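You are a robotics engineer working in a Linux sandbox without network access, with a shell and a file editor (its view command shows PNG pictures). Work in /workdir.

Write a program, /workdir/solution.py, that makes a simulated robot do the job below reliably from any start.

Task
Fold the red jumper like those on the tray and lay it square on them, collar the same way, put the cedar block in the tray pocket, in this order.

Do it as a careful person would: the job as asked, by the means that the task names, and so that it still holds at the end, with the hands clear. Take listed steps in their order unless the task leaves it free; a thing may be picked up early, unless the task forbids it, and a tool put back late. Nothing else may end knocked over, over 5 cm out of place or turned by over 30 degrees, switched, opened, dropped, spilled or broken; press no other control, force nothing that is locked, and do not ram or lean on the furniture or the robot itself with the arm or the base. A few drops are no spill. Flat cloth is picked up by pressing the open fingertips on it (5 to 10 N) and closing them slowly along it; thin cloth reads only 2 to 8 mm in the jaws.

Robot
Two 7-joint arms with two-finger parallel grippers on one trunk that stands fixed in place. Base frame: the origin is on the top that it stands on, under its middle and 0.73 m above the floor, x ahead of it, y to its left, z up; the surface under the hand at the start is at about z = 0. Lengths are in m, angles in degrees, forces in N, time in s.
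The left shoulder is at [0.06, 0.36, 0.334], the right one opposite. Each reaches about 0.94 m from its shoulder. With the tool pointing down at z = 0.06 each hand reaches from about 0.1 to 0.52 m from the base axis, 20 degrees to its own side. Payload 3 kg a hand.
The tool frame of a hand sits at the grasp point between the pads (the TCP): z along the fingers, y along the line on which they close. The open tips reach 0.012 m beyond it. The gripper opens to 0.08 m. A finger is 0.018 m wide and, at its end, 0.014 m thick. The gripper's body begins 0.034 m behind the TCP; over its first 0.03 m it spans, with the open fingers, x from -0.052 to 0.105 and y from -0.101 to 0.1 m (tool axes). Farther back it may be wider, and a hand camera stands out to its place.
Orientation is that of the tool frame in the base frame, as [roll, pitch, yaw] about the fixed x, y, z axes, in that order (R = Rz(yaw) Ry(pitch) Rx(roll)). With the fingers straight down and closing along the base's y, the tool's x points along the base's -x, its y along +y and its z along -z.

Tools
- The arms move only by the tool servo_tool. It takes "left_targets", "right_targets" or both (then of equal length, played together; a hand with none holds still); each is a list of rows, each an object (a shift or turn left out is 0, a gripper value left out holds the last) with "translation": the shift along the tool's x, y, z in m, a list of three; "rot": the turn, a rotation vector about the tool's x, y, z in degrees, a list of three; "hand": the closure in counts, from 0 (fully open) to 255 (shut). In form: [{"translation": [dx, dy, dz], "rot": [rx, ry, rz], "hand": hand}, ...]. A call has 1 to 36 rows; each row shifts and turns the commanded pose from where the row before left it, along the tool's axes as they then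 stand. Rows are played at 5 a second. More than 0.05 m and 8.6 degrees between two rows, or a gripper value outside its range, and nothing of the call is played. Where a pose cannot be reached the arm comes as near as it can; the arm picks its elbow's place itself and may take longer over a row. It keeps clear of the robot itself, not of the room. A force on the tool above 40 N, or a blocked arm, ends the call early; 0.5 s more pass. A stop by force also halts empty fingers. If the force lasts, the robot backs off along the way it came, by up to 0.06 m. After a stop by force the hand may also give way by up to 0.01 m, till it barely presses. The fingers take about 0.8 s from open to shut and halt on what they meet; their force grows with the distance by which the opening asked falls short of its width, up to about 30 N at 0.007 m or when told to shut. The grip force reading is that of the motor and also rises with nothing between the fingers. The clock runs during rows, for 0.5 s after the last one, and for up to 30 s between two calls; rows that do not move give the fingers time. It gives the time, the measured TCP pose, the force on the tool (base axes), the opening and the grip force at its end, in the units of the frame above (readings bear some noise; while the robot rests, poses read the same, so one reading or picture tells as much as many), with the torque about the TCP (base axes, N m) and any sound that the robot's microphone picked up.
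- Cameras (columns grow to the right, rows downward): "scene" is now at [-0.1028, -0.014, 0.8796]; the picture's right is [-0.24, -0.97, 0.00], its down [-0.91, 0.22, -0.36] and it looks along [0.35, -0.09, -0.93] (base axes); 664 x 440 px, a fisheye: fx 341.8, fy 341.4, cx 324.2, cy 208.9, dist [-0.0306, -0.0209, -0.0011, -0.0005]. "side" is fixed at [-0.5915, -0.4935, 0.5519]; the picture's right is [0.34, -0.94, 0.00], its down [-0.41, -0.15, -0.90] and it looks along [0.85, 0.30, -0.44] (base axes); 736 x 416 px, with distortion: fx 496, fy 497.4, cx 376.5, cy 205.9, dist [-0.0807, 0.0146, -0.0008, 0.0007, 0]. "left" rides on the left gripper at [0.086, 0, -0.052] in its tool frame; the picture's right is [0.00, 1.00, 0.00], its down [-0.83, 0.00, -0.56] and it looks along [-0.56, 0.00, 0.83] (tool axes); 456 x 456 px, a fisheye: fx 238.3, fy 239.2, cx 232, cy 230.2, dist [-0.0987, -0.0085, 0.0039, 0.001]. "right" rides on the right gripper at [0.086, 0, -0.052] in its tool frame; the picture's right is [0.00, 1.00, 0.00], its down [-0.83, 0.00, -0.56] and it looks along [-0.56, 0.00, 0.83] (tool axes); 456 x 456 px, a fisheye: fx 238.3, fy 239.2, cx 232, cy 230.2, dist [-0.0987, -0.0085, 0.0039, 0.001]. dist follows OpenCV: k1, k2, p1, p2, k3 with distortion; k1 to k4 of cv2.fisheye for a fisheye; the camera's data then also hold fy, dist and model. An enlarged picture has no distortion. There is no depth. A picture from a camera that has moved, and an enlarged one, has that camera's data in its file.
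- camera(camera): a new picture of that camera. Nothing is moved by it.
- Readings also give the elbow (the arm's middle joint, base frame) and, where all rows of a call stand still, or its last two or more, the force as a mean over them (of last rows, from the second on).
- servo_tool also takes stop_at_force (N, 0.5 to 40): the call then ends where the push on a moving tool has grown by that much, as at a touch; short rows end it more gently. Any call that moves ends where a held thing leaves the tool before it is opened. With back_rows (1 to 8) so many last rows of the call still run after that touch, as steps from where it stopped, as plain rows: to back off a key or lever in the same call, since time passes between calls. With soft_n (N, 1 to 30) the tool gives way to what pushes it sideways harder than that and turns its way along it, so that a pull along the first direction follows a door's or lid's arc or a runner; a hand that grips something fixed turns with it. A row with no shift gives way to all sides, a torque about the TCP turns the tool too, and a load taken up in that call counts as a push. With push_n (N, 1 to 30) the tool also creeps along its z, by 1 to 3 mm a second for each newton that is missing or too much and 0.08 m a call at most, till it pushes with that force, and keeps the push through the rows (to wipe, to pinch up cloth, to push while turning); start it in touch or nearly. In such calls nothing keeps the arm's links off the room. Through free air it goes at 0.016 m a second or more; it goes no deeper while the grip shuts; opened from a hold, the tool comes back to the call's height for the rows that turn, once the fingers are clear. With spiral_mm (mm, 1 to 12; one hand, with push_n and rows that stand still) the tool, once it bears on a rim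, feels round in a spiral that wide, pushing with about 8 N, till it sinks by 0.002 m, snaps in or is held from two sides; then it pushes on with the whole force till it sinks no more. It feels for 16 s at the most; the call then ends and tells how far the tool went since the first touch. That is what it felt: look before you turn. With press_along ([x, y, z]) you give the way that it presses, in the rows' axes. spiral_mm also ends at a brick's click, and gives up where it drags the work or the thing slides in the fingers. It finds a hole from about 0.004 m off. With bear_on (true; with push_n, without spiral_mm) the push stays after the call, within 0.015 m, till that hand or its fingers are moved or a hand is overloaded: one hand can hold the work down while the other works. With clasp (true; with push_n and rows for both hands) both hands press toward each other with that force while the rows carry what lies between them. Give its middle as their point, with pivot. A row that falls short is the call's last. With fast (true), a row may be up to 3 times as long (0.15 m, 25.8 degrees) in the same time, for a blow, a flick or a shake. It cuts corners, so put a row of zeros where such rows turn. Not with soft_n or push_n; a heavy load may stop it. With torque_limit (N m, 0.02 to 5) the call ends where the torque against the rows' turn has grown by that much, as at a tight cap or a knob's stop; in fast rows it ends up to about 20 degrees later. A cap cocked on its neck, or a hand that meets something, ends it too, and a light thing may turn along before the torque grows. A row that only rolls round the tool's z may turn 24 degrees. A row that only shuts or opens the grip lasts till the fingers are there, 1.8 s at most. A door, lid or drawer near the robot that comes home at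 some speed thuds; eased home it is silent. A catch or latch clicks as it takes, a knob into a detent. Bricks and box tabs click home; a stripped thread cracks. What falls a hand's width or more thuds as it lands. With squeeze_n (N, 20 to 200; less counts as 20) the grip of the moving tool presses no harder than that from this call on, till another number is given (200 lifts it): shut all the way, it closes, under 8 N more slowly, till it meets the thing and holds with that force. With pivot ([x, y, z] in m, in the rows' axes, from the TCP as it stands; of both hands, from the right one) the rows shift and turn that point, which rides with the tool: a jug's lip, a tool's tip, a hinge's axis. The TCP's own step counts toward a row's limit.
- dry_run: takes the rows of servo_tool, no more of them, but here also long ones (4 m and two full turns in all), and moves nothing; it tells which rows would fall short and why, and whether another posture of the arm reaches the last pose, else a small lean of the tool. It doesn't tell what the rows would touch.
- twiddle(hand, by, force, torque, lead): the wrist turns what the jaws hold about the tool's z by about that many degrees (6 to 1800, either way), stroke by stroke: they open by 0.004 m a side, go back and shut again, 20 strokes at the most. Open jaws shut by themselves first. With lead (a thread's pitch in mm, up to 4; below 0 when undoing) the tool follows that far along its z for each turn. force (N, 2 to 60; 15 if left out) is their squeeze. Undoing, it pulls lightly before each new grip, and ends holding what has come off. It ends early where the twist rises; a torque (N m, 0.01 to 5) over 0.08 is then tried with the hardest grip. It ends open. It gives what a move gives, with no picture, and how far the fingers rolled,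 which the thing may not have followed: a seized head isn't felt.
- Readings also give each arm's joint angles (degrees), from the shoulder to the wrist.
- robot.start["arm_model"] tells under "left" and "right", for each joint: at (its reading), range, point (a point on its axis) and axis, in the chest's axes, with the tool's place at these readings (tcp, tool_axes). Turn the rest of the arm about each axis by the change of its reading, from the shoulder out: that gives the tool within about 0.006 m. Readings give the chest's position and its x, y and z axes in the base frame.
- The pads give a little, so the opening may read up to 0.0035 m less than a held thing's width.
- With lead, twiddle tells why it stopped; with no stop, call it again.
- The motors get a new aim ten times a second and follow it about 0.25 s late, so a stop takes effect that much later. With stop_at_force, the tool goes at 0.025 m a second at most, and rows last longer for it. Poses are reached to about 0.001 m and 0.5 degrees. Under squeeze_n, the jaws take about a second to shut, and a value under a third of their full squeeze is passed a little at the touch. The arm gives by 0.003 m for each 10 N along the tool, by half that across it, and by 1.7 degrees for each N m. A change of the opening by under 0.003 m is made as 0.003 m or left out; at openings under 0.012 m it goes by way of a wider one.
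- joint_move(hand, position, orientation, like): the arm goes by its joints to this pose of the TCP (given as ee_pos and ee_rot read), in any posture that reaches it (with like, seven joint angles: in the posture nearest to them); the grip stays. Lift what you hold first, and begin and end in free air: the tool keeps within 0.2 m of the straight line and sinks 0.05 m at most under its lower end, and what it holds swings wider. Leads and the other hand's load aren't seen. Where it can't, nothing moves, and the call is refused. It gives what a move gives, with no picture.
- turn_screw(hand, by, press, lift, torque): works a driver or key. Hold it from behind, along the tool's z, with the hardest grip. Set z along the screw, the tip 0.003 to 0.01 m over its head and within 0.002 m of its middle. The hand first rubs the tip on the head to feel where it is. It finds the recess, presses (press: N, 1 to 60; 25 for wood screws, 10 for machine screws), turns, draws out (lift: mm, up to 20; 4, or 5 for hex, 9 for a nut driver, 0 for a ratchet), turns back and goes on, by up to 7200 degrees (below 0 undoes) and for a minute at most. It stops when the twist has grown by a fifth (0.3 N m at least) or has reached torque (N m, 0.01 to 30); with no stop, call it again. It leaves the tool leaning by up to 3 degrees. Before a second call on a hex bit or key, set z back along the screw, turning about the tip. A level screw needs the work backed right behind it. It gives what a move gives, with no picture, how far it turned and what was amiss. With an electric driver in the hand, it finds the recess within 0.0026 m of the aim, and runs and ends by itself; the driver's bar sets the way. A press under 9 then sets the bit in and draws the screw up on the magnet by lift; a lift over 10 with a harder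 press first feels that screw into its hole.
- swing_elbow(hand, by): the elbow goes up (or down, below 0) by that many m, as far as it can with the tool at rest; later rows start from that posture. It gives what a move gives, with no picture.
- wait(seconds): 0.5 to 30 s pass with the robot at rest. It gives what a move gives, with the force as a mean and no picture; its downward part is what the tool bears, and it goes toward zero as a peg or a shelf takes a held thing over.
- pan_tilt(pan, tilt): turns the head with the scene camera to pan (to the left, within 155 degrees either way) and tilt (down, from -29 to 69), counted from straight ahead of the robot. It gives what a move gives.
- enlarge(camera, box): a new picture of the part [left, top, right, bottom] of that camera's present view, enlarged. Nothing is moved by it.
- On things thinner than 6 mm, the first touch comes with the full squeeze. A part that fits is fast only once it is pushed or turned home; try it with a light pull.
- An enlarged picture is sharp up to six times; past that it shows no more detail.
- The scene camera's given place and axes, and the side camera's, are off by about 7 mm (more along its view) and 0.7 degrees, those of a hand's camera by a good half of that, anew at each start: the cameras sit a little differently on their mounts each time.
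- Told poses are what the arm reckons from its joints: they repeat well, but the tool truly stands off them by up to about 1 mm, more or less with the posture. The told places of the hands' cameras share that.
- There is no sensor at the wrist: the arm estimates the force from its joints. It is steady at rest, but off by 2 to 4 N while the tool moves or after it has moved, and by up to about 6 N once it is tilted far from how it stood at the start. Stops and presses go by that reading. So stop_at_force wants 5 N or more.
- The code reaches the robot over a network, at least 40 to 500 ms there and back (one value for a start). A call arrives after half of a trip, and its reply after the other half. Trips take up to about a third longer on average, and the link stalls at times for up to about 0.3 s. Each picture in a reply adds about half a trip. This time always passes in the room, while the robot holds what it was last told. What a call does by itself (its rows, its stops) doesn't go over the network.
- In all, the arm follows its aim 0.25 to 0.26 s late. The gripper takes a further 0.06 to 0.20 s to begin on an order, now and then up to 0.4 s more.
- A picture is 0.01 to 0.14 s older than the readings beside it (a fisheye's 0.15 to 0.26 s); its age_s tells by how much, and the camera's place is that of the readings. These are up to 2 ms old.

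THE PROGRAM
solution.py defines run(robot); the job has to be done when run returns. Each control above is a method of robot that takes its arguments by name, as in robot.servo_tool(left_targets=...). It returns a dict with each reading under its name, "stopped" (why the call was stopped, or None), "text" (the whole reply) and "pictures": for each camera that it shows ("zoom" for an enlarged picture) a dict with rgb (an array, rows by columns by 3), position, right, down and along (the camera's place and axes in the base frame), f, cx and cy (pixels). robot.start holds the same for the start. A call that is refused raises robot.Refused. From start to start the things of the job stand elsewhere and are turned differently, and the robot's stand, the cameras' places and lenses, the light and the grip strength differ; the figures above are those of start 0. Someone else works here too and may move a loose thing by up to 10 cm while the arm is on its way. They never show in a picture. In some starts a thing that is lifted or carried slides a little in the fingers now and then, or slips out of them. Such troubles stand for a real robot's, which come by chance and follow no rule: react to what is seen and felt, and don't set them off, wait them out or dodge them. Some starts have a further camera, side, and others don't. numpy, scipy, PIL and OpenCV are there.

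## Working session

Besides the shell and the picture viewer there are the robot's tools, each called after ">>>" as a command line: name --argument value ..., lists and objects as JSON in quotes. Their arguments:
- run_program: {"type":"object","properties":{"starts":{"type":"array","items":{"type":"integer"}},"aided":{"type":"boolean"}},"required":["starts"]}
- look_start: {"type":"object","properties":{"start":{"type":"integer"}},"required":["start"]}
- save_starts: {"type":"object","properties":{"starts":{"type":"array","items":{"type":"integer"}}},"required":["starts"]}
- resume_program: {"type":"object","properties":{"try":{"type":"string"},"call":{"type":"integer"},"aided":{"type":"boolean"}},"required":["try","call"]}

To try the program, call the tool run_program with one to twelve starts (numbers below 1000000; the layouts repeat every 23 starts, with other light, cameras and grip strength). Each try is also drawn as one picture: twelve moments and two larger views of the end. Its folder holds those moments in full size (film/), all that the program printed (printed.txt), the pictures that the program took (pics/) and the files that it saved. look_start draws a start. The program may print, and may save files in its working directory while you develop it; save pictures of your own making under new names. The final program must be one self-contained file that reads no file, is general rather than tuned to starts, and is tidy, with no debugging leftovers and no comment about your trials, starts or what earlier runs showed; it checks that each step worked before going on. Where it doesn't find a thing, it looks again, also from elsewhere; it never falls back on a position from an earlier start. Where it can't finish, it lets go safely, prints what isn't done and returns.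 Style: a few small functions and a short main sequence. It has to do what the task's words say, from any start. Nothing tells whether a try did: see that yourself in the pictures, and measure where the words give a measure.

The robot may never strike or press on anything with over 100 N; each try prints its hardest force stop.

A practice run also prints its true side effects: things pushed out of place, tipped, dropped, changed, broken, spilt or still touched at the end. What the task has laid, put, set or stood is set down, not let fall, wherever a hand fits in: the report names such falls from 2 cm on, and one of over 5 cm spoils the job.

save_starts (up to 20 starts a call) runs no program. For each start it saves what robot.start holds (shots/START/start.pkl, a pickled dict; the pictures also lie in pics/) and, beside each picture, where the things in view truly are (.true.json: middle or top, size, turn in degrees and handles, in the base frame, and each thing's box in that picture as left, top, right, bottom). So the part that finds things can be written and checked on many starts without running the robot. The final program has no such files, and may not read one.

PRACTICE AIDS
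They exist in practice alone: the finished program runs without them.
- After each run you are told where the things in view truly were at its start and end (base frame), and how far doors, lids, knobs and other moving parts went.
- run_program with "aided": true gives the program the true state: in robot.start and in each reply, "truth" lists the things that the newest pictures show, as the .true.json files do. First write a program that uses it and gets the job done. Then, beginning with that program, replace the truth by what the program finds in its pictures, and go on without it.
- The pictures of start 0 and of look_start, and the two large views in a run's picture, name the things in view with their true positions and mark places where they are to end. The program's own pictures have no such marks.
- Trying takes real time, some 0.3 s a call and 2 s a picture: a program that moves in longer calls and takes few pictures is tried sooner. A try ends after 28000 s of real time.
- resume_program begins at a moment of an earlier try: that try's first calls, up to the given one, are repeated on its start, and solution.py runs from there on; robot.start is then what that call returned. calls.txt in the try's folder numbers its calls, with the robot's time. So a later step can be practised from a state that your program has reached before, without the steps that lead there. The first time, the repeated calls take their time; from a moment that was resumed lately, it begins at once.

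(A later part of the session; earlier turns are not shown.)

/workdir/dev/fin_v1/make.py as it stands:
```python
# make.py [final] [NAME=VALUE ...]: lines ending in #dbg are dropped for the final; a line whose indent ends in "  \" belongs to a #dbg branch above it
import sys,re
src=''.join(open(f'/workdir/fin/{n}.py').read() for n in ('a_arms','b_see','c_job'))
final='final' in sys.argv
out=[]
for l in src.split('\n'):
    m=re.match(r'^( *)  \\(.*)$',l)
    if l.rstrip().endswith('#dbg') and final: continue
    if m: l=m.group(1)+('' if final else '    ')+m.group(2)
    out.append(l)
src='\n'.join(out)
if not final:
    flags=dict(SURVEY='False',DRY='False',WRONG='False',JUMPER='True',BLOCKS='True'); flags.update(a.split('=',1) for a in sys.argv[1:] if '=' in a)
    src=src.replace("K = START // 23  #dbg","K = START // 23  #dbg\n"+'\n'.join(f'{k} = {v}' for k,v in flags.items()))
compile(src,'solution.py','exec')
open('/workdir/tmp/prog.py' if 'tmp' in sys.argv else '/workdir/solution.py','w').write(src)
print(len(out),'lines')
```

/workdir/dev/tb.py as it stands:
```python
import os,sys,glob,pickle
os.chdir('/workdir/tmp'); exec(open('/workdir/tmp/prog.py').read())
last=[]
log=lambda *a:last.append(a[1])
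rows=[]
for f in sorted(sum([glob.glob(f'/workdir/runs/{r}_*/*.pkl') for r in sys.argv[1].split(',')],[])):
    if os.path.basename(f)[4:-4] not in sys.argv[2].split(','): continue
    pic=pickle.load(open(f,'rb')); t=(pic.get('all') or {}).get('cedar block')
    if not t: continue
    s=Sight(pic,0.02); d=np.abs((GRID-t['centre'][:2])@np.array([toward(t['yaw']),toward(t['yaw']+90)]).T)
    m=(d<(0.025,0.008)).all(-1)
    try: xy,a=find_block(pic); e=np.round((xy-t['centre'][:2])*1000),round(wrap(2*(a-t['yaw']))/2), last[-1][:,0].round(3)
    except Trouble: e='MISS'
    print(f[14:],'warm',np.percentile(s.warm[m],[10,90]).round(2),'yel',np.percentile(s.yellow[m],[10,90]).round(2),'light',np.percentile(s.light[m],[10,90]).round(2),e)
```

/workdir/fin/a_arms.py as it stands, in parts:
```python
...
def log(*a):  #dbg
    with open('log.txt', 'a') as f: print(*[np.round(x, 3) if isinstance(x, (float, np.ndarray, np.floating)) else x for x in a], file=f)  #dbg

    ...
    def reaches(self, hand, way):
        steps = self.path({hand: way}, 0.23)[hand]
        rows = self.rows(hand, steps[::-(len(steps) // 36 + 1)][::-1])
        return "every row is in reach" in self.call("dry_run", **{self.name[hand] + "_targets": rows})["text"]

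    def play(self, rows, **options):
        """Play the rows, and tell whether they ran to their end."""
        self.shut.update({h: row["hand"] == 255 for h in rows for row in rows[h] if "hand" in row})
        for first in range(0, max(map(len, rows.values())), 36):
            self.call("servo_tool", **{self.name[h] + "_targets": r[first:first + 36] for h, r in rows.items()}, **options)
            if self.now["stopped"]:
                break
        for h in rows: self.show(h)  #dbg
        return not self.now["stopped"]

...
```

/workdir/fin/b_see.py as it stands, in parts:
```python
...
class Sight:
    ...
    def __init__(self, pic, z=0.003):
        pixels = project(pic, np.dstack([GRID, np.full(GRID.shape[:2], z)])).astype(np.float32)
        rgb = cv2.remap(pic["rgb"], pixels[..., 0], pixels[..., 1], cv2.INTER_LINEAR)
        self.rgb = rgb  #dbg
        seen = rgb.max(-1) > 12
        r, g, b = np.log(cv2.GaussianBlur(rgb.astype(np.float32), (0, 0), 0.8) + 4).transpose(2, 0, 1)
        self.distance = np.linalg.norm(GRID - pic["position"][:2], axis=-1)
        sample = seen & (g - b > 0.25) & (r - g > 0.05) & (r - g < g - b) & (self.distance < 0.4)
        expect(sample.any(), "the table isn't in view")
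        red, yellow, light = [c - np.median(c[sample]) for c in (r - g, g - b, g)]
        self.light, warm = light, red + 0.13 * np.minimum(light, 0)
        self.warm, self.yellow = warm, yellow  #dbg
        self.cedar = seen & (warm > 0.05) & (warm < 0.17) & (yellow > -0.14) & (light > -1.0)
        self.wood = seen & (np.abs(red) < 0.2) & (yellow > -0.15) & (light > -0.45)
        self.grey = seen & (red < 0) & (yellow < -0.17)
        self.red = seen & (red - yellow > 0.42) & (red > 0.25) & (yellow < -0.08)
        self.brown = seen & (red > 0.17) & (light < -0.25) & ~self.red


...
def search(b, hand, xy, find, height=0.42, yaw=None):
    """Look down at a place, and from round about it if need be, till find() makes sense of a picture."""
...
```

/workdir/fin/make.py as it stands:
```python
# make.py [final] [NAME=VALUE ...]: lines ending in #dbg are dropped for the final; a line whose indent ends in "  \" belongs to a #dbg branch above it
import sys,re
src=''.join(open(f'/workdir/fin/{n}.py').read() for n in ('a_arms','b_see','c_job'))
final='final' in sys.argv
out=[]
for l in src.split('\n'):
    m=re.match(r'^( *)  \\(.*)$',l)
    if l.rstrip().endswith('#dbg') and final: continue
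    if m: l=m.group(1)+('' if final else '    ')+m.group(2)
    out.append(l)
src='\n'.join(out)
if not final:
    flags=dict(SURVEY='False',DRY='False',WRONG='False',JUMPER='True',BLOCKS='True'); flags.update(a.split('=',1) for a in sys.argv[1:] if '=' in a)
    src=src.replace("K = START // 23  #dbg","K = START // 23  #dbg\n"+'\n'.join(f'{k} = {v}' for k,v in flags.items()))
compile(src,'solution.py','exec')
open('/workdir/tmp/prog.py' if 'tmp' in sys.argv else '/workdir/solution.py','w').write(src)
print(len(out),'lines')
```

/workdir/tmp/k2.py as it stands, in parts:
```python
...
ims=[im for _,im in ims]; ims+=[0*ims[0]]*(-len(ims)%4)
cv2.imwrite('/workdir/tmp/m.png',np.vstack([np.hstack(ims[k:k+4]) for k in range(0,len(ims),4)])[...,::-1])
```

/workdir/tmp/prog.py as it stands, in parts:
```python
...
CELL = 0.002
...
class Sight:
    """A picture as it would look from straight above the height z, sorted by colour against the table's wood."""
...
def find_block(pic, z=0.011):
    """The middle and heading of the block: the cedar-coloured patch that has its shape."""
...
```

```bash
cd /workdir; cat > dev/lg.py <<'E'
import sys,re,glob
# lg.py RUN start [from] [to]: compact log
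f=glob.glob(f'/workdir/runs/{sys.argv[1]}_start{sys.argv[2]}/log.txt')[0]
lo,hi=(int(v) for v in (sys.argv[3:]+['0','9999'][len(sys.argv[3:]):]))
out=[];n=0;dry=0
for l in open(f):
    l=l.rstrip()
    m=re.match(r'\[(\d+)\] (\w+)',l)
    if m: n=int(m.group(1))
    if not lo<=n<=hi or not l or l.startswith('    T ') or l.strip().startswith(('File','~','^','raise','expect','return','Traceback')): continue
    if m and m.group(2)=='dry_run':
        dry+=1
        if dry<=2 or 'every row' in l: out.append(f'[{n}] dry#{dry} '+re.sub(r'.*would fall short: |.*None  ','',l).replace(' (1 is at the shoulder)','')[:150])
        continue
    if m: dry=0; l=re.sub(r' real \d+ sim',' ',l).replace('servo_tool','').replace(' (1 is at the shoulder)','')[:170]; out.append(l); continue
    if re.match(r'    (near|far)',l): 
        l=re.sub(r' F \[.*?\]| elb .*?\]','',l).replace(', ',' '); l=re.sub(' +',' ',l); out[-1]+=l
    else: out.append(l[:200])
print('\n'.join(out))
E
for s in 1 5 13 26; do echo == $s; python3 dev/lg.py 024 $s 9 ; done
```

```text
== 1
[10] joint_move  18.5 far [0.27 0.113 0.342] [ 90. -0. -20.] w 0.0801 q [83 6 -15 107 -6 86 -21]
block [[  0.008 171.87    0.005   0.157]]
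[12] joint_move  21.8 far [ 0.4 -0.28 0.239] [70. 0. 0.] w 0.0801 q [49 -34 -39 160 -27 51 -37]
[13] joint_move  24.3 near [0.27 0.158 0.2 ] [-31. -3. 2.] w 0.0801 q [4 -43 48 169 38 54 -14] ELBOWBACK
[14] dry#1 ['every row is in reach']
chosen near [  0.005   0.157   0.02   -8.13  -34.648   4.95 ]
[15]   27.5 near [0.005 0.157 0.081] [ -8. -31. 17.] w 0.0801 q [18 -21 78 172 66 59 25]
block [[  0.004 171.573   0.015   0.156]]
block true [0.013 0.156 0.011] -9.0
[17]   29.7 near [0.015 0.156 0.045] [ -8. -34. 9.] w 0.0801 q [-15 -16 109 172 79 50 8]
[18]   31.9 near [0.015 0.156 0.02 ] [ -8. -34. 9.] w 0.0801 q [-24 -25 121 170 93 57 -4]
[19]   33.8 near [0.015 0.156 0.02 ] [ -8. -35. 5.] w 0.0316 q [-24 -25 121 170 93 57 -4]
[20]   37.2 near [0.27 0.158 0.2 ] [-31. -3. 2.] w 0.0316 q [3 -44 49 168 40 55 -16] ELBOWBACK
[21] dry#1 row 9, 10, 11, 30 (row 9: the arm would meet the other arm; short by 0.026 m and 3.0 degrees; another posture of the arm reaches the last pose)']
[22] dry#2 row 11, 12, 13 (row 11: the arm would meet the other arm; short by 0.008 m and 2.0 degrees; another posture of the arm reaches the last pose)']
TROUBLE  for yaw in yaws])
    p = first_in_reach(b, hand, places, 0.14)
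<run_path>.Trouble: the right hand can't get there with the block
[24]   41.0 near [0.271 0.157 0.06 ] [-31. -3. 2.] w 0.0316 q [-72 -6 126 170 33 11 -10]
[25]   43.5 stopped in row 7 (right hand): the force on the tool changed by as much as was asked; the commanded pose now l near [0.27 0.156 0.036] [-31. -3. 2.] w 0.0316 q [-82 -15 143 165 60 12 -30]
[26]   45.1 near [0.27 0.156 0.036] [-31. -3. 2.] w 0.0615 q [-82 -15 143 165 60 12 -30]
[27]   48.5 near [0.269 0.157 0.2 ] [-31. -3. 2.] w 0.0615 q [-10 -59 64 166 55 68 -27] ELBOWBACK
[28]   49.7 far [ 0.401 -0.28 0.24 ] [70. 0. 0.] w 0.0801 q [49 -34 -39 160 -27 51 -37]
[29] joint_move  53.5 near [0.361 0.639 0.24 ] [0. 0. 0.] w 0.0615 q [-44 -16 1 151 0 45 -43]
[30] joint_move  56.2 far [0.269 0.114 0.341] [ 90. -0. -20.] w 0.0801 q [81 6 -13 107 -6 85 -20]
block [[  0.002 149.036   0.272   0.157]]
[32] joint_move  59.7 far [ 0.4 -0.28 0.24] [70. 0. 0.] w 0.0801 q [49 -34 -38 160 -26 50 -37]
[33] joint_move  62.2 near [0.272 0.156 0.2 ] [-31. -2. 2.] w 0.0615 q [3 -43 49 168 39 54 -15] ELBOWBACK
[34] dry#1 ['every row is in reach']
chosen near [  0.272   0.157   0.02  -30.964   0.      0.   ]
[35]   65.1 near [0.271 0.156 0.08 ] [-31. 0. 0.] w 0.0796 q [-17 -6 72 173 33 11 -9]
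block [[  0.008 149.036   0.275   0.153]]
block true [0.274 0.154 0.011] -32.0
[37]   68.2 near [0.275 0.154 0.044] [-31. 0. 0.] w 0.0796 q [-50 -29 116 163 84 26 -45]
[38]   70.4 near [0.275 0.153 0.02 ] [-31. 0. 0.] w 0.0796 q [-56 -35 124 160 93 29 -51]
[39]   72.1 near [0.275 0.153 0.02 ] [-31. 0. 0.] w 0.0315 q [-56 -35 124 160 93 29 -51]
[40]   74.5 near [0.271 0.157 0.2 ] [-31. -2. 2.] w 0.0315 q [-6 -52 58 167 49 62 -23] ELBOWBACK
[41] dry#1 row 8, 9, 10, 11, 29, 30, 31 (row 8: the arm would meet the other arm; short by 0.009 m and 0.0 degrees; another posture of the arm reaches the last p
[42] dry#2 row 8, 9, 10, 11 (row 8: the arm would meet the other arm; short by 0.009 m and 1.0 degrees; another posture of the arm reaches the last pose)']
TROUBLE  for yaw in yaws])
    p = first_in_reach(b, hand, places, 0.14)
<run_path>.Trouble: the right hand can't get there with the block
[49]   80.4 near [0.271 0.156 0.06 ] [-31. -2. 2.] w 0.0315 q [-45 -24 108 166 69 25 -34]
[50]   83.4 stopped in row 9 (right hand): the force on the tool changed by as much as was asked; the commanded pose now l near [0.272 0.157 0.022] [-31. -2. 2.] w 0.0315 q [-59 -32 125 161 84 27 -45]
[51]   84.9 near [0.272 0.157 0.022] [-31. -2. 2.] w 0.0614 q [-59 -32 125 161 84 27 -45]
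[52]   87.2 near [0.271 0.157 0.2 ] [-31. -2. 2.] w 0.0614 q [-5 -51 58 168 48 61 -22] ELBOWBACK
[53]   88.3 far [ 0.4 -0.28 0.24] [70. 0. 0.] w 0.0801 q [49 -34 -38 160 -26 51 -37]
[54] joint_move  92.0 near [0.36 0.639 0.24 ] [0. 0. 0.] w 0.0614 q [-44 -16 1 151 0 45 -43]
[55] joint_move  94.9 far [0.27 0.113 0.342] [ 90. -0. -20.] w 0.0801 q [80 6 -12 107 -6 86 -20]
block [[  0.002 149.744   0.268   0.16 ]]
[57] joint_move  98.2 far [ 0.399 -0.28 0.24 ] [70. 0. 0.] w 0.0801 q [49 -34 -38 160 -27 51 -37]
[58] joint_move  100.7 near [0.27 0.159 0.2 ] [-31. -3. 3.] w 0.0614 q [6 -41 45 169 35 54 -13] ELBOWBACK
[59] dry#1 ['every row is in reach']
chosen near [  0.268   0.16    0.02  -30.256   0.      0.   ]
[60]   103.8 near [0.268 0.16 0.081] [-30. -1. 1.] w 0.0801 q [-11 -7 64 173 30 13 -6]
block [[  0.007 150.018   0.272   0.157]]
block true [0.27  0.158 0.011] -31.0
[62]   107.1 near [0.272 0.157 0.045] [-30. 0. 0.] w 0.0801 q [-47 -31 114 164 86 28 -45]
[63]   109.3 near [0.272 0.157 0.02 ] [-30. 0. 0.] w 0.0801 q [-54 -37 122 161 94 31 -51]
[64]   110.8 near [0.272 0.157 0.02 ] [-31. -0. 0.] w 0.0315 q [-54 -37 122 161 94 31 -51]
[65]   113.9 near [0.271 0.16 0.2 ] [-31. -3. 3.] w 0.0315 q [-6 -51 58 167 48 62 -22] ELBOWBACK
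[66] dry#1 row 8, 9, 10, 11, 30, 31 (row 8: the arm would meet the other arm; short by 0.007 m and 0.0 degrees; another posture of the arm reaches the last pose)
[67] dry#2 row 8, 9, 10, 11 (row 8: the arm would meet the other arm; short by 0.007 m and 0.0 degrees; another posture of the arm reaches the last pose)']
TROUBLE  for yaw in yaws])
    p = first_in_reach(b, hand, places, 0.14)
<run_path>.Trouble: the right hand can't get there with the block
[74]   120.2 near [0.27 0.159 0.06 ] [-31. -3. 3.] w 0.0315 q [-44 -24 107 166 66 27 -31]
[75]   123.2 near [0.27 0.16 0.021] [-31. -3. 3.] w 0.0315 q [-60 -31 126 161 82 27 -44]
[76]   125.2 near [0.27 0.16 0.021] [-31. -3. 3.] w 0.0614 q [-60 -31 126 161 82 27 -44]
[77]   127.5 near [0.27 0.161 0.198] [-31. -3. 3.] w 0.0614 q [-7 -51 59 167 48 63 -22] ELBOWBACK
[78]   128.6 far [ 0.4 -0.28 0.24] [70. 0. 0.] w 0.0801 q [49 -34 -38 160 -26 51 -37]
GAVE UP ^
    set_block(b, hand, [pose(table.park, BLOCK_GRIP, yaw, -lean * toward(yaw)) for yaw in yaws])
    p = first_in_reach(b, hand, places, 0.14)
<run_path>.Trouble: the right hand can't get there with the block
== 5
[10] joint_move  16.6 far [0.27 0.113 0.342] [ 90. -0. -20.] w 0.08 q [84 6 -16 107 -6 86 -21]
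block [[  0.003 100.305  -0.005   0.184]]
[12] joint_move  20.8 far [ 0.4 -0.28 0.24] [70. 0. 0.] w 0.08 q [-23 -34 39 160 27 51 -77]
[13] joint_move  23.0 near [0.27 0.184 0.2 ] [-27. -7. 6.] w 0.08 q [0 -43 47 168 34 60 -13] ELBOWBACK
[14] dry#1 ['every row is in reach']
chosen near [ -0.005   0.184   0.02  -79.695  -4.472  24.597]
[15]   25.8 near [-0.005 0.184 0.08 ] [-80. -3. 29.] w 0.08 q [36 -26 82 171 48 56 -12] ELBOWBACK
block [[ 0.01  95.194  0.004  0.182]]
block true [0.004 0.183 0.011] -82.0
[17]   27.2 near [0.003 0.182 0.044] [-80. -4. 27.] w 0.08 q [11 -18 106 171 51 42 -16] ELBOWBACK
[18]   29.1 near [0.004 0.182 0.021] [-80. -4. 27.] w 0.08 q [-2 -23 122 170 64 39 -25] ELBOWBACK
[19]   30.5 near [0.004 0.182 0.021] [-80. -4. 24.] w 0.0314 q [-2 -23 122 170 64 39 -25] ELBOWBACK
[20]   33.7 near [0.271 0.184 0.2 ] [-27. -7. 6.] w 0.0314 q [0 -42 46 168 33 60 -12] ELBOWBACK
[21] dry#1 row 7, 9, 25 (row 7: the arm would meet the other arm; short by 0.017 m and 1.0 degrees; another posture of the arm reaches the last pose)']
[22] dry#2 row 8 (row 8: the arm would meet the other arm; short by 0.031 m and 3.0 degrees; another posture of the arm reaches the last pose)']
[26] dry#6 ['every row is in reach']
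chosen near [  0.38   -0.206   0.02   62.548 -11.525 -22.185]
[27]   39.2 near [ 0.379 -0.206 0.054] [ 63. -12. -22.] w 0.0314 q [31 43 28 112 14 19 100]
[28]   41.8 stopped in row 9 (right hand): the force on the tool changed by as much as was asked; the commanded pose now l near [ 0.38 -0.206 0.02 ] [ 63. -12. -22.] w 0.0314 q [33 47 26 110 14 16 100]
[29]   43.4 near [ 0.38 -0.206 0.02 ] [ 63. -11. -22.] w 0.0565 q [33 47 26 110 14 16 100]
[30]   45.3 stopped in row 5 (left hand): the force on the tool passed its limit at 40 N (the readings are from after the near [ 0.379 -0.205 0.116] [ 63. -11. -22.] w 0.0565 q [23 37 36 114 4 24 110]
SHORT 0.045
TROUBLE hort < 0.04, self.now["stopped"] or "a hand fell short")
<run_path>.Trouble: stopped in row 5 (left hand): the force on the tool passed its limit at 40 N (the readings are from after the stop) (hand on the other arm); the commanded pose is now the measured 
[31]   46.4 near [ 0.38 -0.206 0.115] [ 62. -12. -22.] w 0.0794 q [23 38 36 114 4 24 110]
[32]   47.8 stopped in row 3 (right hand): the force on the tool passed its limit at 49 N (the readings are from after the ['right hand out of reach, approached as far as near [ 0.379 -0.199 0.134] [62. 0. 0.] w 0.0794 q [20 36 39 114 -2 30 117]
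SHORT 0.067
[33]   48.7 far [ 0.401 -0.28 0.254] [70. 0. 0.] w 0.08 q [-22 -35 37 158 26 54 -78]
[34]   53.3 near [0.361 0.641 0.237] [0. 0. 0.] w 0.0794 q [-43 -15 0 151 0 45 -44]
[35] joint_move  54.2 near [0.36 0.64 0.24] [0. 0. 0.] w 0.0794 q [-43 -16 0 151 0 45 -43]
[36] joint_move  58.0 far [0.27 0.113 0.342] [ 90. -0. -20.] w 0.08 q [82 6 -14 107 -6 86 -20]
block [[ 0.004 62.103  0.376 -0.207]]
[38] joint_move  62.2 far [ 0.4 -0.28 0.24] [70. 0. 0.] w 0.08 q [-23 -34 39 160 27 51 -77]
[39]   66.2  ['right hand out of reach, approached as far as the arm can: row 17 (row 17: the arm would meet the other arm; short by 0.008 m and 1.0 degrees)'] near [ 0.376 -0.11 0.203] [-59. 0. 0.] w 0.0794 q [6 20 52 122 -22 48 19]
SHORT 0.097
TROUBLE )
    self.check(ways)
<run_path>.Trouble: a hand fell short
[40]   67.0 near [ 0.376 -0.11 0.203] [-52. -0. 0.] w 0.0794 q [6 20 52 122 -21 48 18]
[41]   67.9 far [ 0.4 -0.28 0.24] [70. 0. 0.] w 0.08 q [-23 -34 39 160 27 51 -77]
[42]   72.2 near [0.356 0.641 0.242] [0. 0. 0.] w 0.0794 q [-45 -16 2 151 1 45 -44]
[43] joint_move  73.1 near [0.36 0.64 0.24] [0. 0. 0.] w 0.0794 q [-45 -16 2 151 1 45 -44]
[44] joint_move  76.9 far [0.27 0.113 0.341] [ 90. -0. -20.] w 0.08 q [83 6 -15 108 -6 86 -21]
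block [[ 0.003 61.39   0.376 -0.207]]
[46] joint_move  81.0 far [ 0.4 -0.28 0.24] [70. 0. 0.] w 0.08 q [-23 -34 39 160 27 51 -77]
[47]   85.1  ['right hand out of reach, approached as far as the arm can: row 17 (row 17: the arm would meet the other arm; short by 0.01 m and 1.0 degrees)'] near [ 0.373 -0.108 0.205] [-59. 0. 0.] w 0.0794 q [7 19 51 122 -20 47 18]
SHORT 0.098
TROUBLE )
    self.check(ways)
<run_path>.Trouble: a hand fell short
[48]   85.9 near [ 0.374 -0.108 0.205] [-52. 0. 0.] w 0.0794 q [7 19 51 123 -20 47 18]
[49]   86.7 far [ 0.4 -0.28 0.24] [70. 0. 0.] w 0.08 q [-23 -34 39 160 27 51 -77]
GAVE UP -15, 30, -30, 40, -40, 90), range(0, 45, 5))
    b.go(hand, entry)
    self.move({hand: [via]})
    self.check(ways)
<run_path>.Trouble: a hand fell short
== 13
[10] joint_move  21.9 far [0.271 0.112 0.341] [ 90. -0. -20.] w 0.08 q [83 6 -15 107 -6 86 -21]
block [[ 0.007 83.66   0.008  0.104]]
[12] joint_move  27.1 far [ 0.4 -0.28 0.24] [70. 0. 0.] w 0.08 q [-23 -34 39 160 27 51 -77]
[13] joint_move  29.6 near [0.27 0.104 0.2 ] [-37. 0. 0.] w 0.08 q [12 -34 45 165 34 45 -10] ELBOWBACK
[14] dry#1 ['every row is in reach']
chosen near [  0.008   0.104   0.02  -96.34    0.552   4.969]
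[15]   32.6 near [0.008 0.105 0.082] [-96. 1. 9.] w 0.08 q [41 -15 73 172 39 28 -22]
block [[ 0.004 84.289  0.007  0.109]]
block true [0.006 0.107 0.011] 84.0
[17]   34.8 near [0.007 0.109 0.044] [-96. 1. 8.] w 0.08 q [-18 -8 132 172 40 13 -22]
[18]   36.7 near [0.006 0.109 0.02 ] [-96. 1. 8.] w 0.08 q [-23 -19 146 166 78 13 -51] ELBOWBACK
[19]   38.7 near [0.006 0.109 0.02 ] [-96. 1. 5.] w 0.0312 q [-23 -19 146 166 78 13 -51] ELBOWBACK
[20]   42.5 near [0.27 0.104 0.2 ] [-37. 0. 0.] w 0.0312 q [11 -34 46 165 34 46 -11] ELBOWBACK
[21] dry#1 row 5, 6, 7, 8, 24, 25 (row 5: the arm would meet the other arm; short by 0.007 m and 0.0 degrees; another posture of the arm reaches the last pose)']
[22] dry#2 row 6, 7, 8 (row 6: the arm would meet the other arm; short by 0.04 m and 4.0 degrees; another posture of the arm reaches the last pose)']
TROUBLE  for yaw in yaws])
    p = first_in_reach(b, hand, places, 0.14)
<run_path>.Trouble: the right hand can't get there with the block
[29]   46.1 near [0.27 0.104 0.117] [-37. 0. 0.] w 0.0312 q [2 -13 57 167 29 22 -6]
[30]   48.9 stopped in row 9 (right hand): the force on the tool changed by as much as was asked; the commanded pose now l near [0.27 0.105 0.08 ] [-37. 0. 0.] w 0.0312 q [-15 3 62 168 -14 11 23]
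[31]   50.2 near [0.27 0.105 0.08 ] [-37. 0. 0.] w 0.0612 q [-15 3 62 168 -14 11 23]
[32]   52.4 near [0.27 0.105 0.2 ] [-37. 0. 0.] w 0.0612 q [9 -35 49 165 37 46 -12] ELBOWBACK
[33]   53.4 far [ 0.4 -0.28 0.24] [70. 0. 0.] w 0.08 q [-23 -34 39 160 27 51 -77]
[34] joint_move  55.9 near [0.36 0.64 0.24] [0. 0. 0.] w 0.0612 q [-43 -16 0 151 0 45 -43]
[35] joint_move  59.9 far [0.27 0.113 0.342] [ 90. -0. -20.] w 0.08 q [82 6 -14 107 -6 85 -20]
block []
NOT FOUND e cedar block isn't in view")
<run_path>.Trouble: the cedar block isn't in view
[37] joint_move  61.9 far [0.35 0.163 0.341] [ 90. -0. -20.] w 0.08 q [76 21 -14 88 -4 90 -28]
block [[  0.014 141.34    0.259   0.102]]
[39] joint_move  65.3 far [ 0.4 -0.28 0.24] [70. 0. 0.] w 0.08 q [49 -34 -38 160 -27 51 -37]
[40] joint_move  67.8 near [0.27 0.102 0.2 ] [-37. 0. 0.] w 0.0612 q [12 -33 46 165 34 44 -10] ELBOWBACK
[41] dry#1 ['every row is in reach']
chosen near [  0.259   0.102   0.02  -38.66    0.      0.   ]
[42]   69.8 near [0.258 0.103 0.08 ] [-39. 0. 0.] w 0.08 q [-14 1 65 169 -6 11 18]
block []
TROUBLE ge(0, 45, 5))
    xy, _ = find_block(b.snap(hand))
<run_path>.Trouble: the cedar block isn't in view
[44]   71.2 near [0.258 0.103 0.08 ] [-39. 0. 0.] w 0.08 q [-14 1 65 169 -6 11 18]
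[45]   73.3 near [0.259 0.102 0.2 ] [-39. 0. 0.] w 0.08 q [10 -37 49 166 38 47 -14] ELBOWBACK
[46]   74.2 far [ 0.4 -0.28 0.24] [70. 0. 0.] w 0.08 q [49 -34 -38 160 -27 51 -37]
[47] joint_move  76.7 near [0.359 0.64 0.24 ] [0. 0. 0.] w 0.08 q [-43 -16 0 151 0 45 -44]
[48] joint_move  79.9 far [0.27 0.113 0.342] [ 90. -0. -20.] w 0.08 q [80 6 -12 107 -6 86 -20]
block []
NOT FOUND e cedar block isn't in view")
<run_path>.Trouble: the cedar block isn't in view
[50] joint_move  82.6 far [0.35 0.163 0.342] [ 90. -0. -20.] w 0.08 q [77 21 -16 87 -4 90 -28]
block []
NOT FOUND e cedar block isn't in view")
<run_path>.Trouble: the cedar block isn't in view
[52] joint_move  85.7 far [ 0.269 -0.087 0.342] [ 90. -0. -20.] w 0.08 q [33 -28 23 142 -2 80 -38]
block [[  0.012 144.462   0.273   0.139]]
[54] joint_move  88.7 far [ 0.399 -0.28 0.24 ] [70. 0. 0.] w 0.08 q [-23 -34 39 160 27 51 -77]
[55] joint_move  91.0 near [0.273 0.139 0.2 ] [-33. 0. 0.] w 0.08 q [7 -41 48 169 40 49 -15] ELBOWBACK
[56] dry#1 ['every row is in reach']
chosen near [  0.273   0.139   0.02  -35.538   0.      0.   ]
[57]   93.0 stopped in row 4 (right hand): the force on the tool passed its limit at 40 N (the readings are from after the near [0.274 0.139 0.09 ] [-36. 0. 0.] w 0.08 q [-12 -8 67 170 30 16 -10]
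SHORT 0.01
block []
TROUBLE ge(0, 45, 5))
    xy, _ = find_block(b.snap(hand))
<run_path>.Trouble: the cedar block isn't in view
[59]   94.5 near [0.273 0.139 0.09 ] [-35. -1. 1.] w 0.08 q [-12 -8 67 170 30 16 -10]
[60]   96.2 near [0.273 0.139 0.2 ] [-35. 0. 0.] w 0.08 q [7 -40 47 168 39 49 -16] ELBOWBACK
[61]   97.2 far [ 0.399 -0.28 0.24 ] [70. 0. 0.] w 0.08 q [-23 -34 39 160 27 51 -77]
GAVE UP  File "solution.py", line 851, in attempt
    lean = take_block(b, hand, xy, angle, (0, 15, -15, 30, -30, 40, -40, 90), range(0, 45, 5))
    xy, _ = find_block(b.snap(hand))
<run_path>.Trouble: the cedar block isn't in view
== 26
[9] joint_move  16.9 far [0.269 0.113 0.341] [ 90. -0. -20.] w 0.0799 q [83 6 -15 107 -6 86 -20]
block [[ 0.005 20.556  0.376  0.138]]
[11] joint_move  21.1 far [ 0.4 -0.28 0.24] [70. 0. 0.] w 0.0799 q [-23 -34 39 160 27 51 -77]
[12] joint_move  23.2 near [0.376 0.138 0.2 ] [-33. 0. 0.] w 0.0799 q [2 -18 36 157 16 39 -10]
[13] dry#1 ['every row is in reach']
chosen near [ 0.376  0.138  0.02  20.556 -0.     0.   ]
[14]   25.8 near [0.375 0.137 0.08 ] [21. 0. 0.] w 0.0799 q [-5 9 36 158 -19 16 70]
block [[ 0.005 19.29   0.37   0.133]]
block true [0.371 0.134 0.011] 21.0
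[16]   27.1 near [0.37 0.133 0.045] [21. 0. 0.] w 0.0799 q [5 17 23 155 -35 11 82]
[17]   28.9 near [0.369 0.133 0.021] [21. 0. 0.] w 0.0799 q [12 21 15 153 -42 8 88]
[18]   30.2 near [0.369 0.133 0.021] [20. 0. 0.] w 0.0313 q [13 21 15 153 -42 8 88]
[19]   33.0 near [0.376 0.138 0.2 ] [-33. 0. 0.] w 0.0313 q [-1 -18 39 157 18 39 -11]
[20] dry#1 row 6, 7, 8, 9, 10 (row 6: the arm would meet the other arm; short by 0.008 m and 0.0 degrees; another posture of the arm reaches the last pose)']
[21] dry#2 row 6, 7, 8, 9, 10 (row 6: the arm would meet the other arm; short by 0.008 m and 1.0 degrees; another posture of the arm reaches the last pose)']
TROUBLE ) for yaw in yaws])
    p = first_in_reach(b, hand, places, 0.14)
<run_path>.Trouble: the left hand can't get there with the block
[28]   36.0 near [0.375 0.137 0.06 ] [-33. 0. 0.] w 0.0313 q [-2 14 30 156 -30 13 23]
[29]   38.7 stopped in row 9 (left hand): the force on the tool changed by as much as was asked; the commanded pose now li near [0.376 0.138 0.021] [-33. 0. 0.] w 0.0313 q [10 22 16 153 -43 9 34]
[30]   40.2 near [0.376 0.138 0.02 ] [-33. 0. 0.] w 0.0612 q [10 22 16 153 -43 9 34]
[31]   42.0 near [0.376 0.138 0.2 ] [-33. 0. 0.] w 0.0612 q [-4 -20 42 157 21 40 -13]
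[32]   42.9 far [ 0.4 -0.28 0.24] [70. 0. 0.] w 0.0799 q [-23 -34 38 160 27 51 -77]
[33] joint_move  45.0 near [0.36 0.641 0.24 ] [0. 0. 0.] w 0.0612 q [-41 -16 -2 151 -1 45 -42]
[34] joint_move  48.9 far [0.27 0.113 0.342] [ 90. -0. -20.] w 0.0799 q [82 6 -14 107 -6 86 -21]
block [[  0.004 146.31    0.38    0.14 ]]
[36] joint_move  53.0 far [ 0.4 -0.28 0.24] [70. 0. 0.] w 0.0799 q [-23 -34 39 160 27 51 -77]
[37] joint_move  55.6 near [0.38 0.14 0.2 ] [-33. 0. 0.] w 0.0612 q [19 -15 16 157 7 38 -3]
[38] dry#1 ['every row is in reach']
chosen near [  0.38   0.14   0.02 -33.69   0.     0.  ]
[39]   57.2 near [0.381 0.14 0.08 ] [-34. 0. 0.] w 0.0799 q [18 8 15 158 -7 15 6]
block []
TROUBLE ge(0, 45, 5))
    xy, _ = find_block(b.snap(hand))
<run_path>.Trouble: the cedar block isn't in view
[41]   58.3 near [0.38 0.14 0.08] [-34. 0. 0.] w 0.0799 q [18 8 15 158 -7 15 6]
[42]   59.9 near [0.38 0.139 0.2 ] [-34. 0. 0.] w 0.0799 q [18 -15 17 157 7 38 -4]
[43]   60.8 far [ 0.4 -0.28 0.24] [70. 0. 0.] w 0.0799 q [-23 -34 39 160 27 51 -77]
[44] joint_move  63.4 near [0.359 0.64 0.24 ] [0. 0. 0.] w 0.0799 q [-42 -16 -1 151 0 45 -43]
[45] joint_move  67.2 far [0.27 0.113 0.342] [ 90. -0. -20.] w 0.0799 q [80 6 -12 107 -6 86 -20]
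block [[  0.006 147.095   0.381   0.139]]
[47] joint_move  71.3 far [ 0.4 -0.28 0.24] [70. 0. 0.] w 0.0799 q [-23 -34 39 160 27 51 -77]
[48] joint_move  74.1 near [0.381 0.139 0.2 ] [-33. 0. 0.] w 0.0799 q [24 -15 11 157 4 38 -2]
[49] dry#1 ['every row is in reach']
chosen near [  0.381   0.139   0.02  -32.905   0.      0.   ]
[50]   75.7 near [0.38 0.14 0.08] [-33. 0. 0.] w 0.0799 q [23 7 10 158 -5 15 5]
block [[  0.004 146.31    0.373   0.137]]
block true [0.378 0.137 0.011] -33.0
[52]   77.0 near [0.373 0.137 0.045] [-33. 0. 0.] w 0.0799 q [26 14 7 157 -11 9 10]
[53]   79.0 near [0.374 0.138 0.02 ] [-33. 0. 0.] w 0.0799 q [29 20 3 155 -13 5 12]
[54]   80.4 near [0.374 0.137 0.02 ] [-33. -0. 0.] w 0.0313 q [29 20 3 155 -13 5 12]
[55]   82.5 near [0.38 0.14 0.2 ] [-33. 0. 0.] w 0.0313 q [22 -15 13 157 5 38 -2]
[56] dry#1 row 6, 7, 8, 9, 10 (row 6: the arm would meet the other arm; short by 0.005 m and 0.0 degrees; another posture of the arm reaches the last pose)']
[57] dry#2 row 6, 7, 8, 9, 10 (row 6: the arm would meet the other arm; short by 0.005 m and 0.0 degrees; another posture of the arm reaches the last pose)']
TROUBLE ) for yaw in yaws])
    p = first_in_reach(b, hand, places, 0.14)
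<run_path>.Trouble: the left hand can't get there with the block
[64]   85.4 near [0.381 0.14 0.06 ] [-33. 0. 0.] w 0.0313 q [22 12 10 157 -10 12 9]
[65]   88.1 near [0.381 0.139 0.02 ] [-33. 0. 0.] w 0.0313 q [27 20 4 155 -15 5 13]
[66]   89.3 near [0.381 0.139 0.02 ] [-33. 0. 0.] w 0.0612 q [27 20 4 155 -15 5 13]
[67]   91.1 near [0.381 0.14 0.199] [-33. 0. 0.] w 0.0612 q [22 -15 13 157 5 38 -2]
[68]   92.0 far [ 0.4 -0.28 0.24] [70. 0. 0.] w 0.0799 q [-23 -34 39 160 27 51 -77]
GAVE UP ^^
    set_block(b, hand, [pose(table.park, BLOCK_GRIP, yaw, -lean * toward(yaw)) for yaw in yaws])
    p = first_in_reach(b, hand, places, 0.14)
<run_path>.Trouble: the left hand can't get there with the block
```

```bash
cd /workdir; grep -c "^block \[\]" runs/024_*/log.txt; python3 fin/make.py tmp; cat > tmp/k3.py <<'E'
import os,sys,glob,pickle
os.chdir('/workdir/tmp'); exec(open('/workdir/tmp/prog.py').read())
log=lambda *a:None
ims=[]
for f in sorted(glob.glob('/workdir/runs/024_*/*_block.pkl')):
    pic=pickle.load(open(f,'rb'))
    try: find_block(pic); continue
    except Trouble: pass
    t=pic['all']['cedar block']; s=Sight(pic,0.011); i,j=((t['centre'][:2]-(-0.2,-1))/CELL).astype(int); sl=np.s_[i-50:i+50,j-50:j+50]
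    im=cv2.resize(np.vstack([s.rgb[sl],np.dstack([s.cedar[sl]*255]*3).astype(np.uint8)]),None,fx=2,fy=2); cv2.putText(im,f[18:-10],(2,15),0,0.5,(0,255,0),1); ims.append(im)
top=np.hstack(ims[:8]); 
sc=[cv2.imread(f'/workdir/shots/{s}/pics/000_scene.png')[...,::-1] for s in (2,10)]+[cv2.imread(f'/workdir/shots/{s}/pics/000_side.png')[...,::-1] for s in (2,)]
sc=np.hstack([cv2.resize(x,(600,400)) for x in sc]); W=max(top.shape[1],sc.shape[1])
cv2.imwrite('/workdir/tmp/m.png',np.vstack([np.pad(x,((0,0),(0,W-x.shape[1]),(0,0))) for x in (top,sc)])[...,::-1])
E
python3 tmp/k3.py
```

```text
runs/024_start0/log.txt:1
runs/024_start1/log.txt:0
runs/024_start12/log.txt:0
runs/024_start13/log.txt:5
runs/024_start14/log.txt:0
runs/024_start18/log.txt:0
runs/024_start19/log.txt:2
runs/024_start21/log.txt:0
runs/024_start26/log.txt:1
runs/024_start5/log.txt:0
runs/024_start8/log.txt:4
runs/024_start9/log.txt:0
877 lines
```

View /workdir/tmp/m.png

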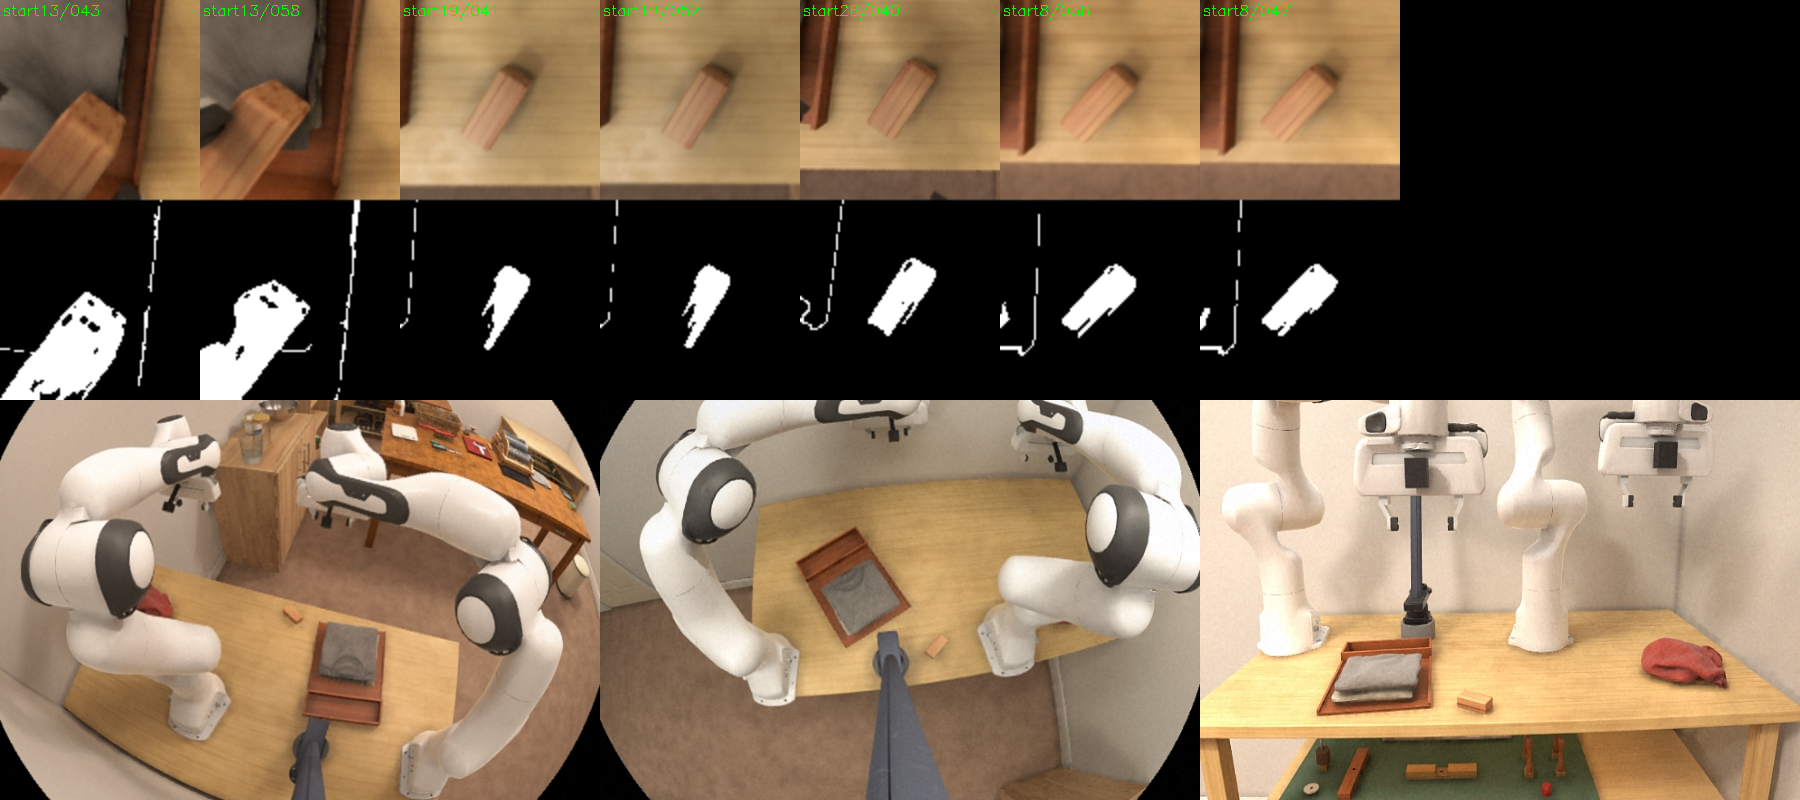

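```bash
cd /workdir; python3 - <<'E'
p='/workdir/fin/b_see.py'; s=open(p).read()
s=s.replace("warm = light, red + 0.13 * np.minimum(light, 0)","warm = light, red - 0.3 * yellow + 0.13 * np.minimum(light, 0)")
s=s.replace("(warm > 0.05) & (warm < 0.17) & (yellow > -0.14) & (light > -1.0)","(warm > 0.06) & (warm < 0.185) & (yellow > -0.22) & (light > -1.0)")
open(p,'w').write(s)
E
python3 fin/make.py tmp; python3 dev/tb.py 022,023,024 tray,blockview,block,pocket > tmp/o.txt; grep "MISS\|, 0\.0.*\]))$" tmp/o.txt | cut -c1-200; python3 - <<'E'
import re,numpy as np
for tag in ('tray','blockview','block.pkl','pocket'):
    e=[];w=[]
    for l in open('/workdir/tmp/o.txt'):
        if tag in l and 'MISS' not in l:
            m=re.search(r'array\(\[ *(\S+)\., *(\S+)\.\]\), (\S+), array\(\[(\d\.\d+)',l); e.append([float(x) for x in m.groups()]); w.append([float(x) for x in re.search(r'warm \[ *(\S+) +([\d.-]+)',l).groups()])
    e=np.array(e); print(tag,len(e),e.std(0).round(3),np.abs(e).max(0),np.min(w,0),np.max(w,0))
E
```

```text
877 lines
022_start7/027_blockview.pkl warm [0.11 0.14] yel [-0.03 -0.01] light [-0.24 -0.17] (array([-2., -5.]), 0, array([0.016, 0.004]))
022_start8/011_blockview.pkl warm [0.09 0.12] yel [-0.07 -0.05] light [-0.05  0.02] (array([4., 0.]), 0, array([0.018, 0.007]))
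022_start8/043_block.pkl warm [0.1  0.13] yel [-0.04  0.  ] light [-0.07  0.04] (array([ 0., -2.]), 0, array([0.004, 0.018]))
024_start0/072_blockview.pkl warm [0.08 0.12] yel [-0.01  0.01] light [-0.18 -0.11] MISS
024_start0/074_blockview.pkl warm [0.09 0.12] yel [-0.02  0.01] light [-0.25 -0.2 ] MISS
024_start12/011_blockview.pkl warm [0.09 0.12] yel [-0.03 -0.01] light [-0.05  0.02] (array([7., 1.]), 2, array([0.011, 0.003]))
024_start13/036_blockview.pkl warm [0.1  0.14] yel [-0.06 -0.04] light [-0.12 -0.07] MISS
024_start13/038_blockview.pkl warm [0.09 0.12] yel [-0.05 -0.03] light [-0.24 -0.07] MISS
024_start13/043_block.pkl warm [-0.15  0.15] yel [-0.31  0.08] light [-1.14 -0.45] MISS
024_start13/049_blockview.pkl warm [0.1  0.14] yel [-0.06 -0.04] light [-0.12 -0.07] MISS
024_start13/051_blockview.pkl warm [0.09 0.12] yel [-0.05 -0.03] light [-0.25 -0.06] MISS
024_start13/053_blockview.pkl warm [-0.11  0.14] yel [-0.3  -0.01] light [-0.88 -0.36] MISS
024_start13/058_block.pkl warm [-0.16  0.14] yel [-0.23  0.08] light [-1.4  -0.26] MISS
024_start19/041_block.pkl warm [0.06 0.12] yel [-0.12 -0.06] light [-0.05  0.17] MISS
024_start19/052_block.pkl warm [0.06 0.12] yel [-0.12 -0.06] light [-0.04  0.17] (array([ 5., -2.]), 5, array([0.006, 0.017]))
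024_start5/011_blockview.pkl warm [0.11 0.14] yel [-0.03  0.  ] light [-0.18 -0.06] (array([-5.,  1.]), 1, array([0.003, 0.014]))
024_start8/010_blockview.pkl warm [0.07 0.11] yel [-0.06 -0.04] light [-0.05  0.  ] MISSTraceback (most recent call last):
  File "<stdin>", line 6, in <module>
AttributeError: 'NoneType' object has no attribute 'groups'
```

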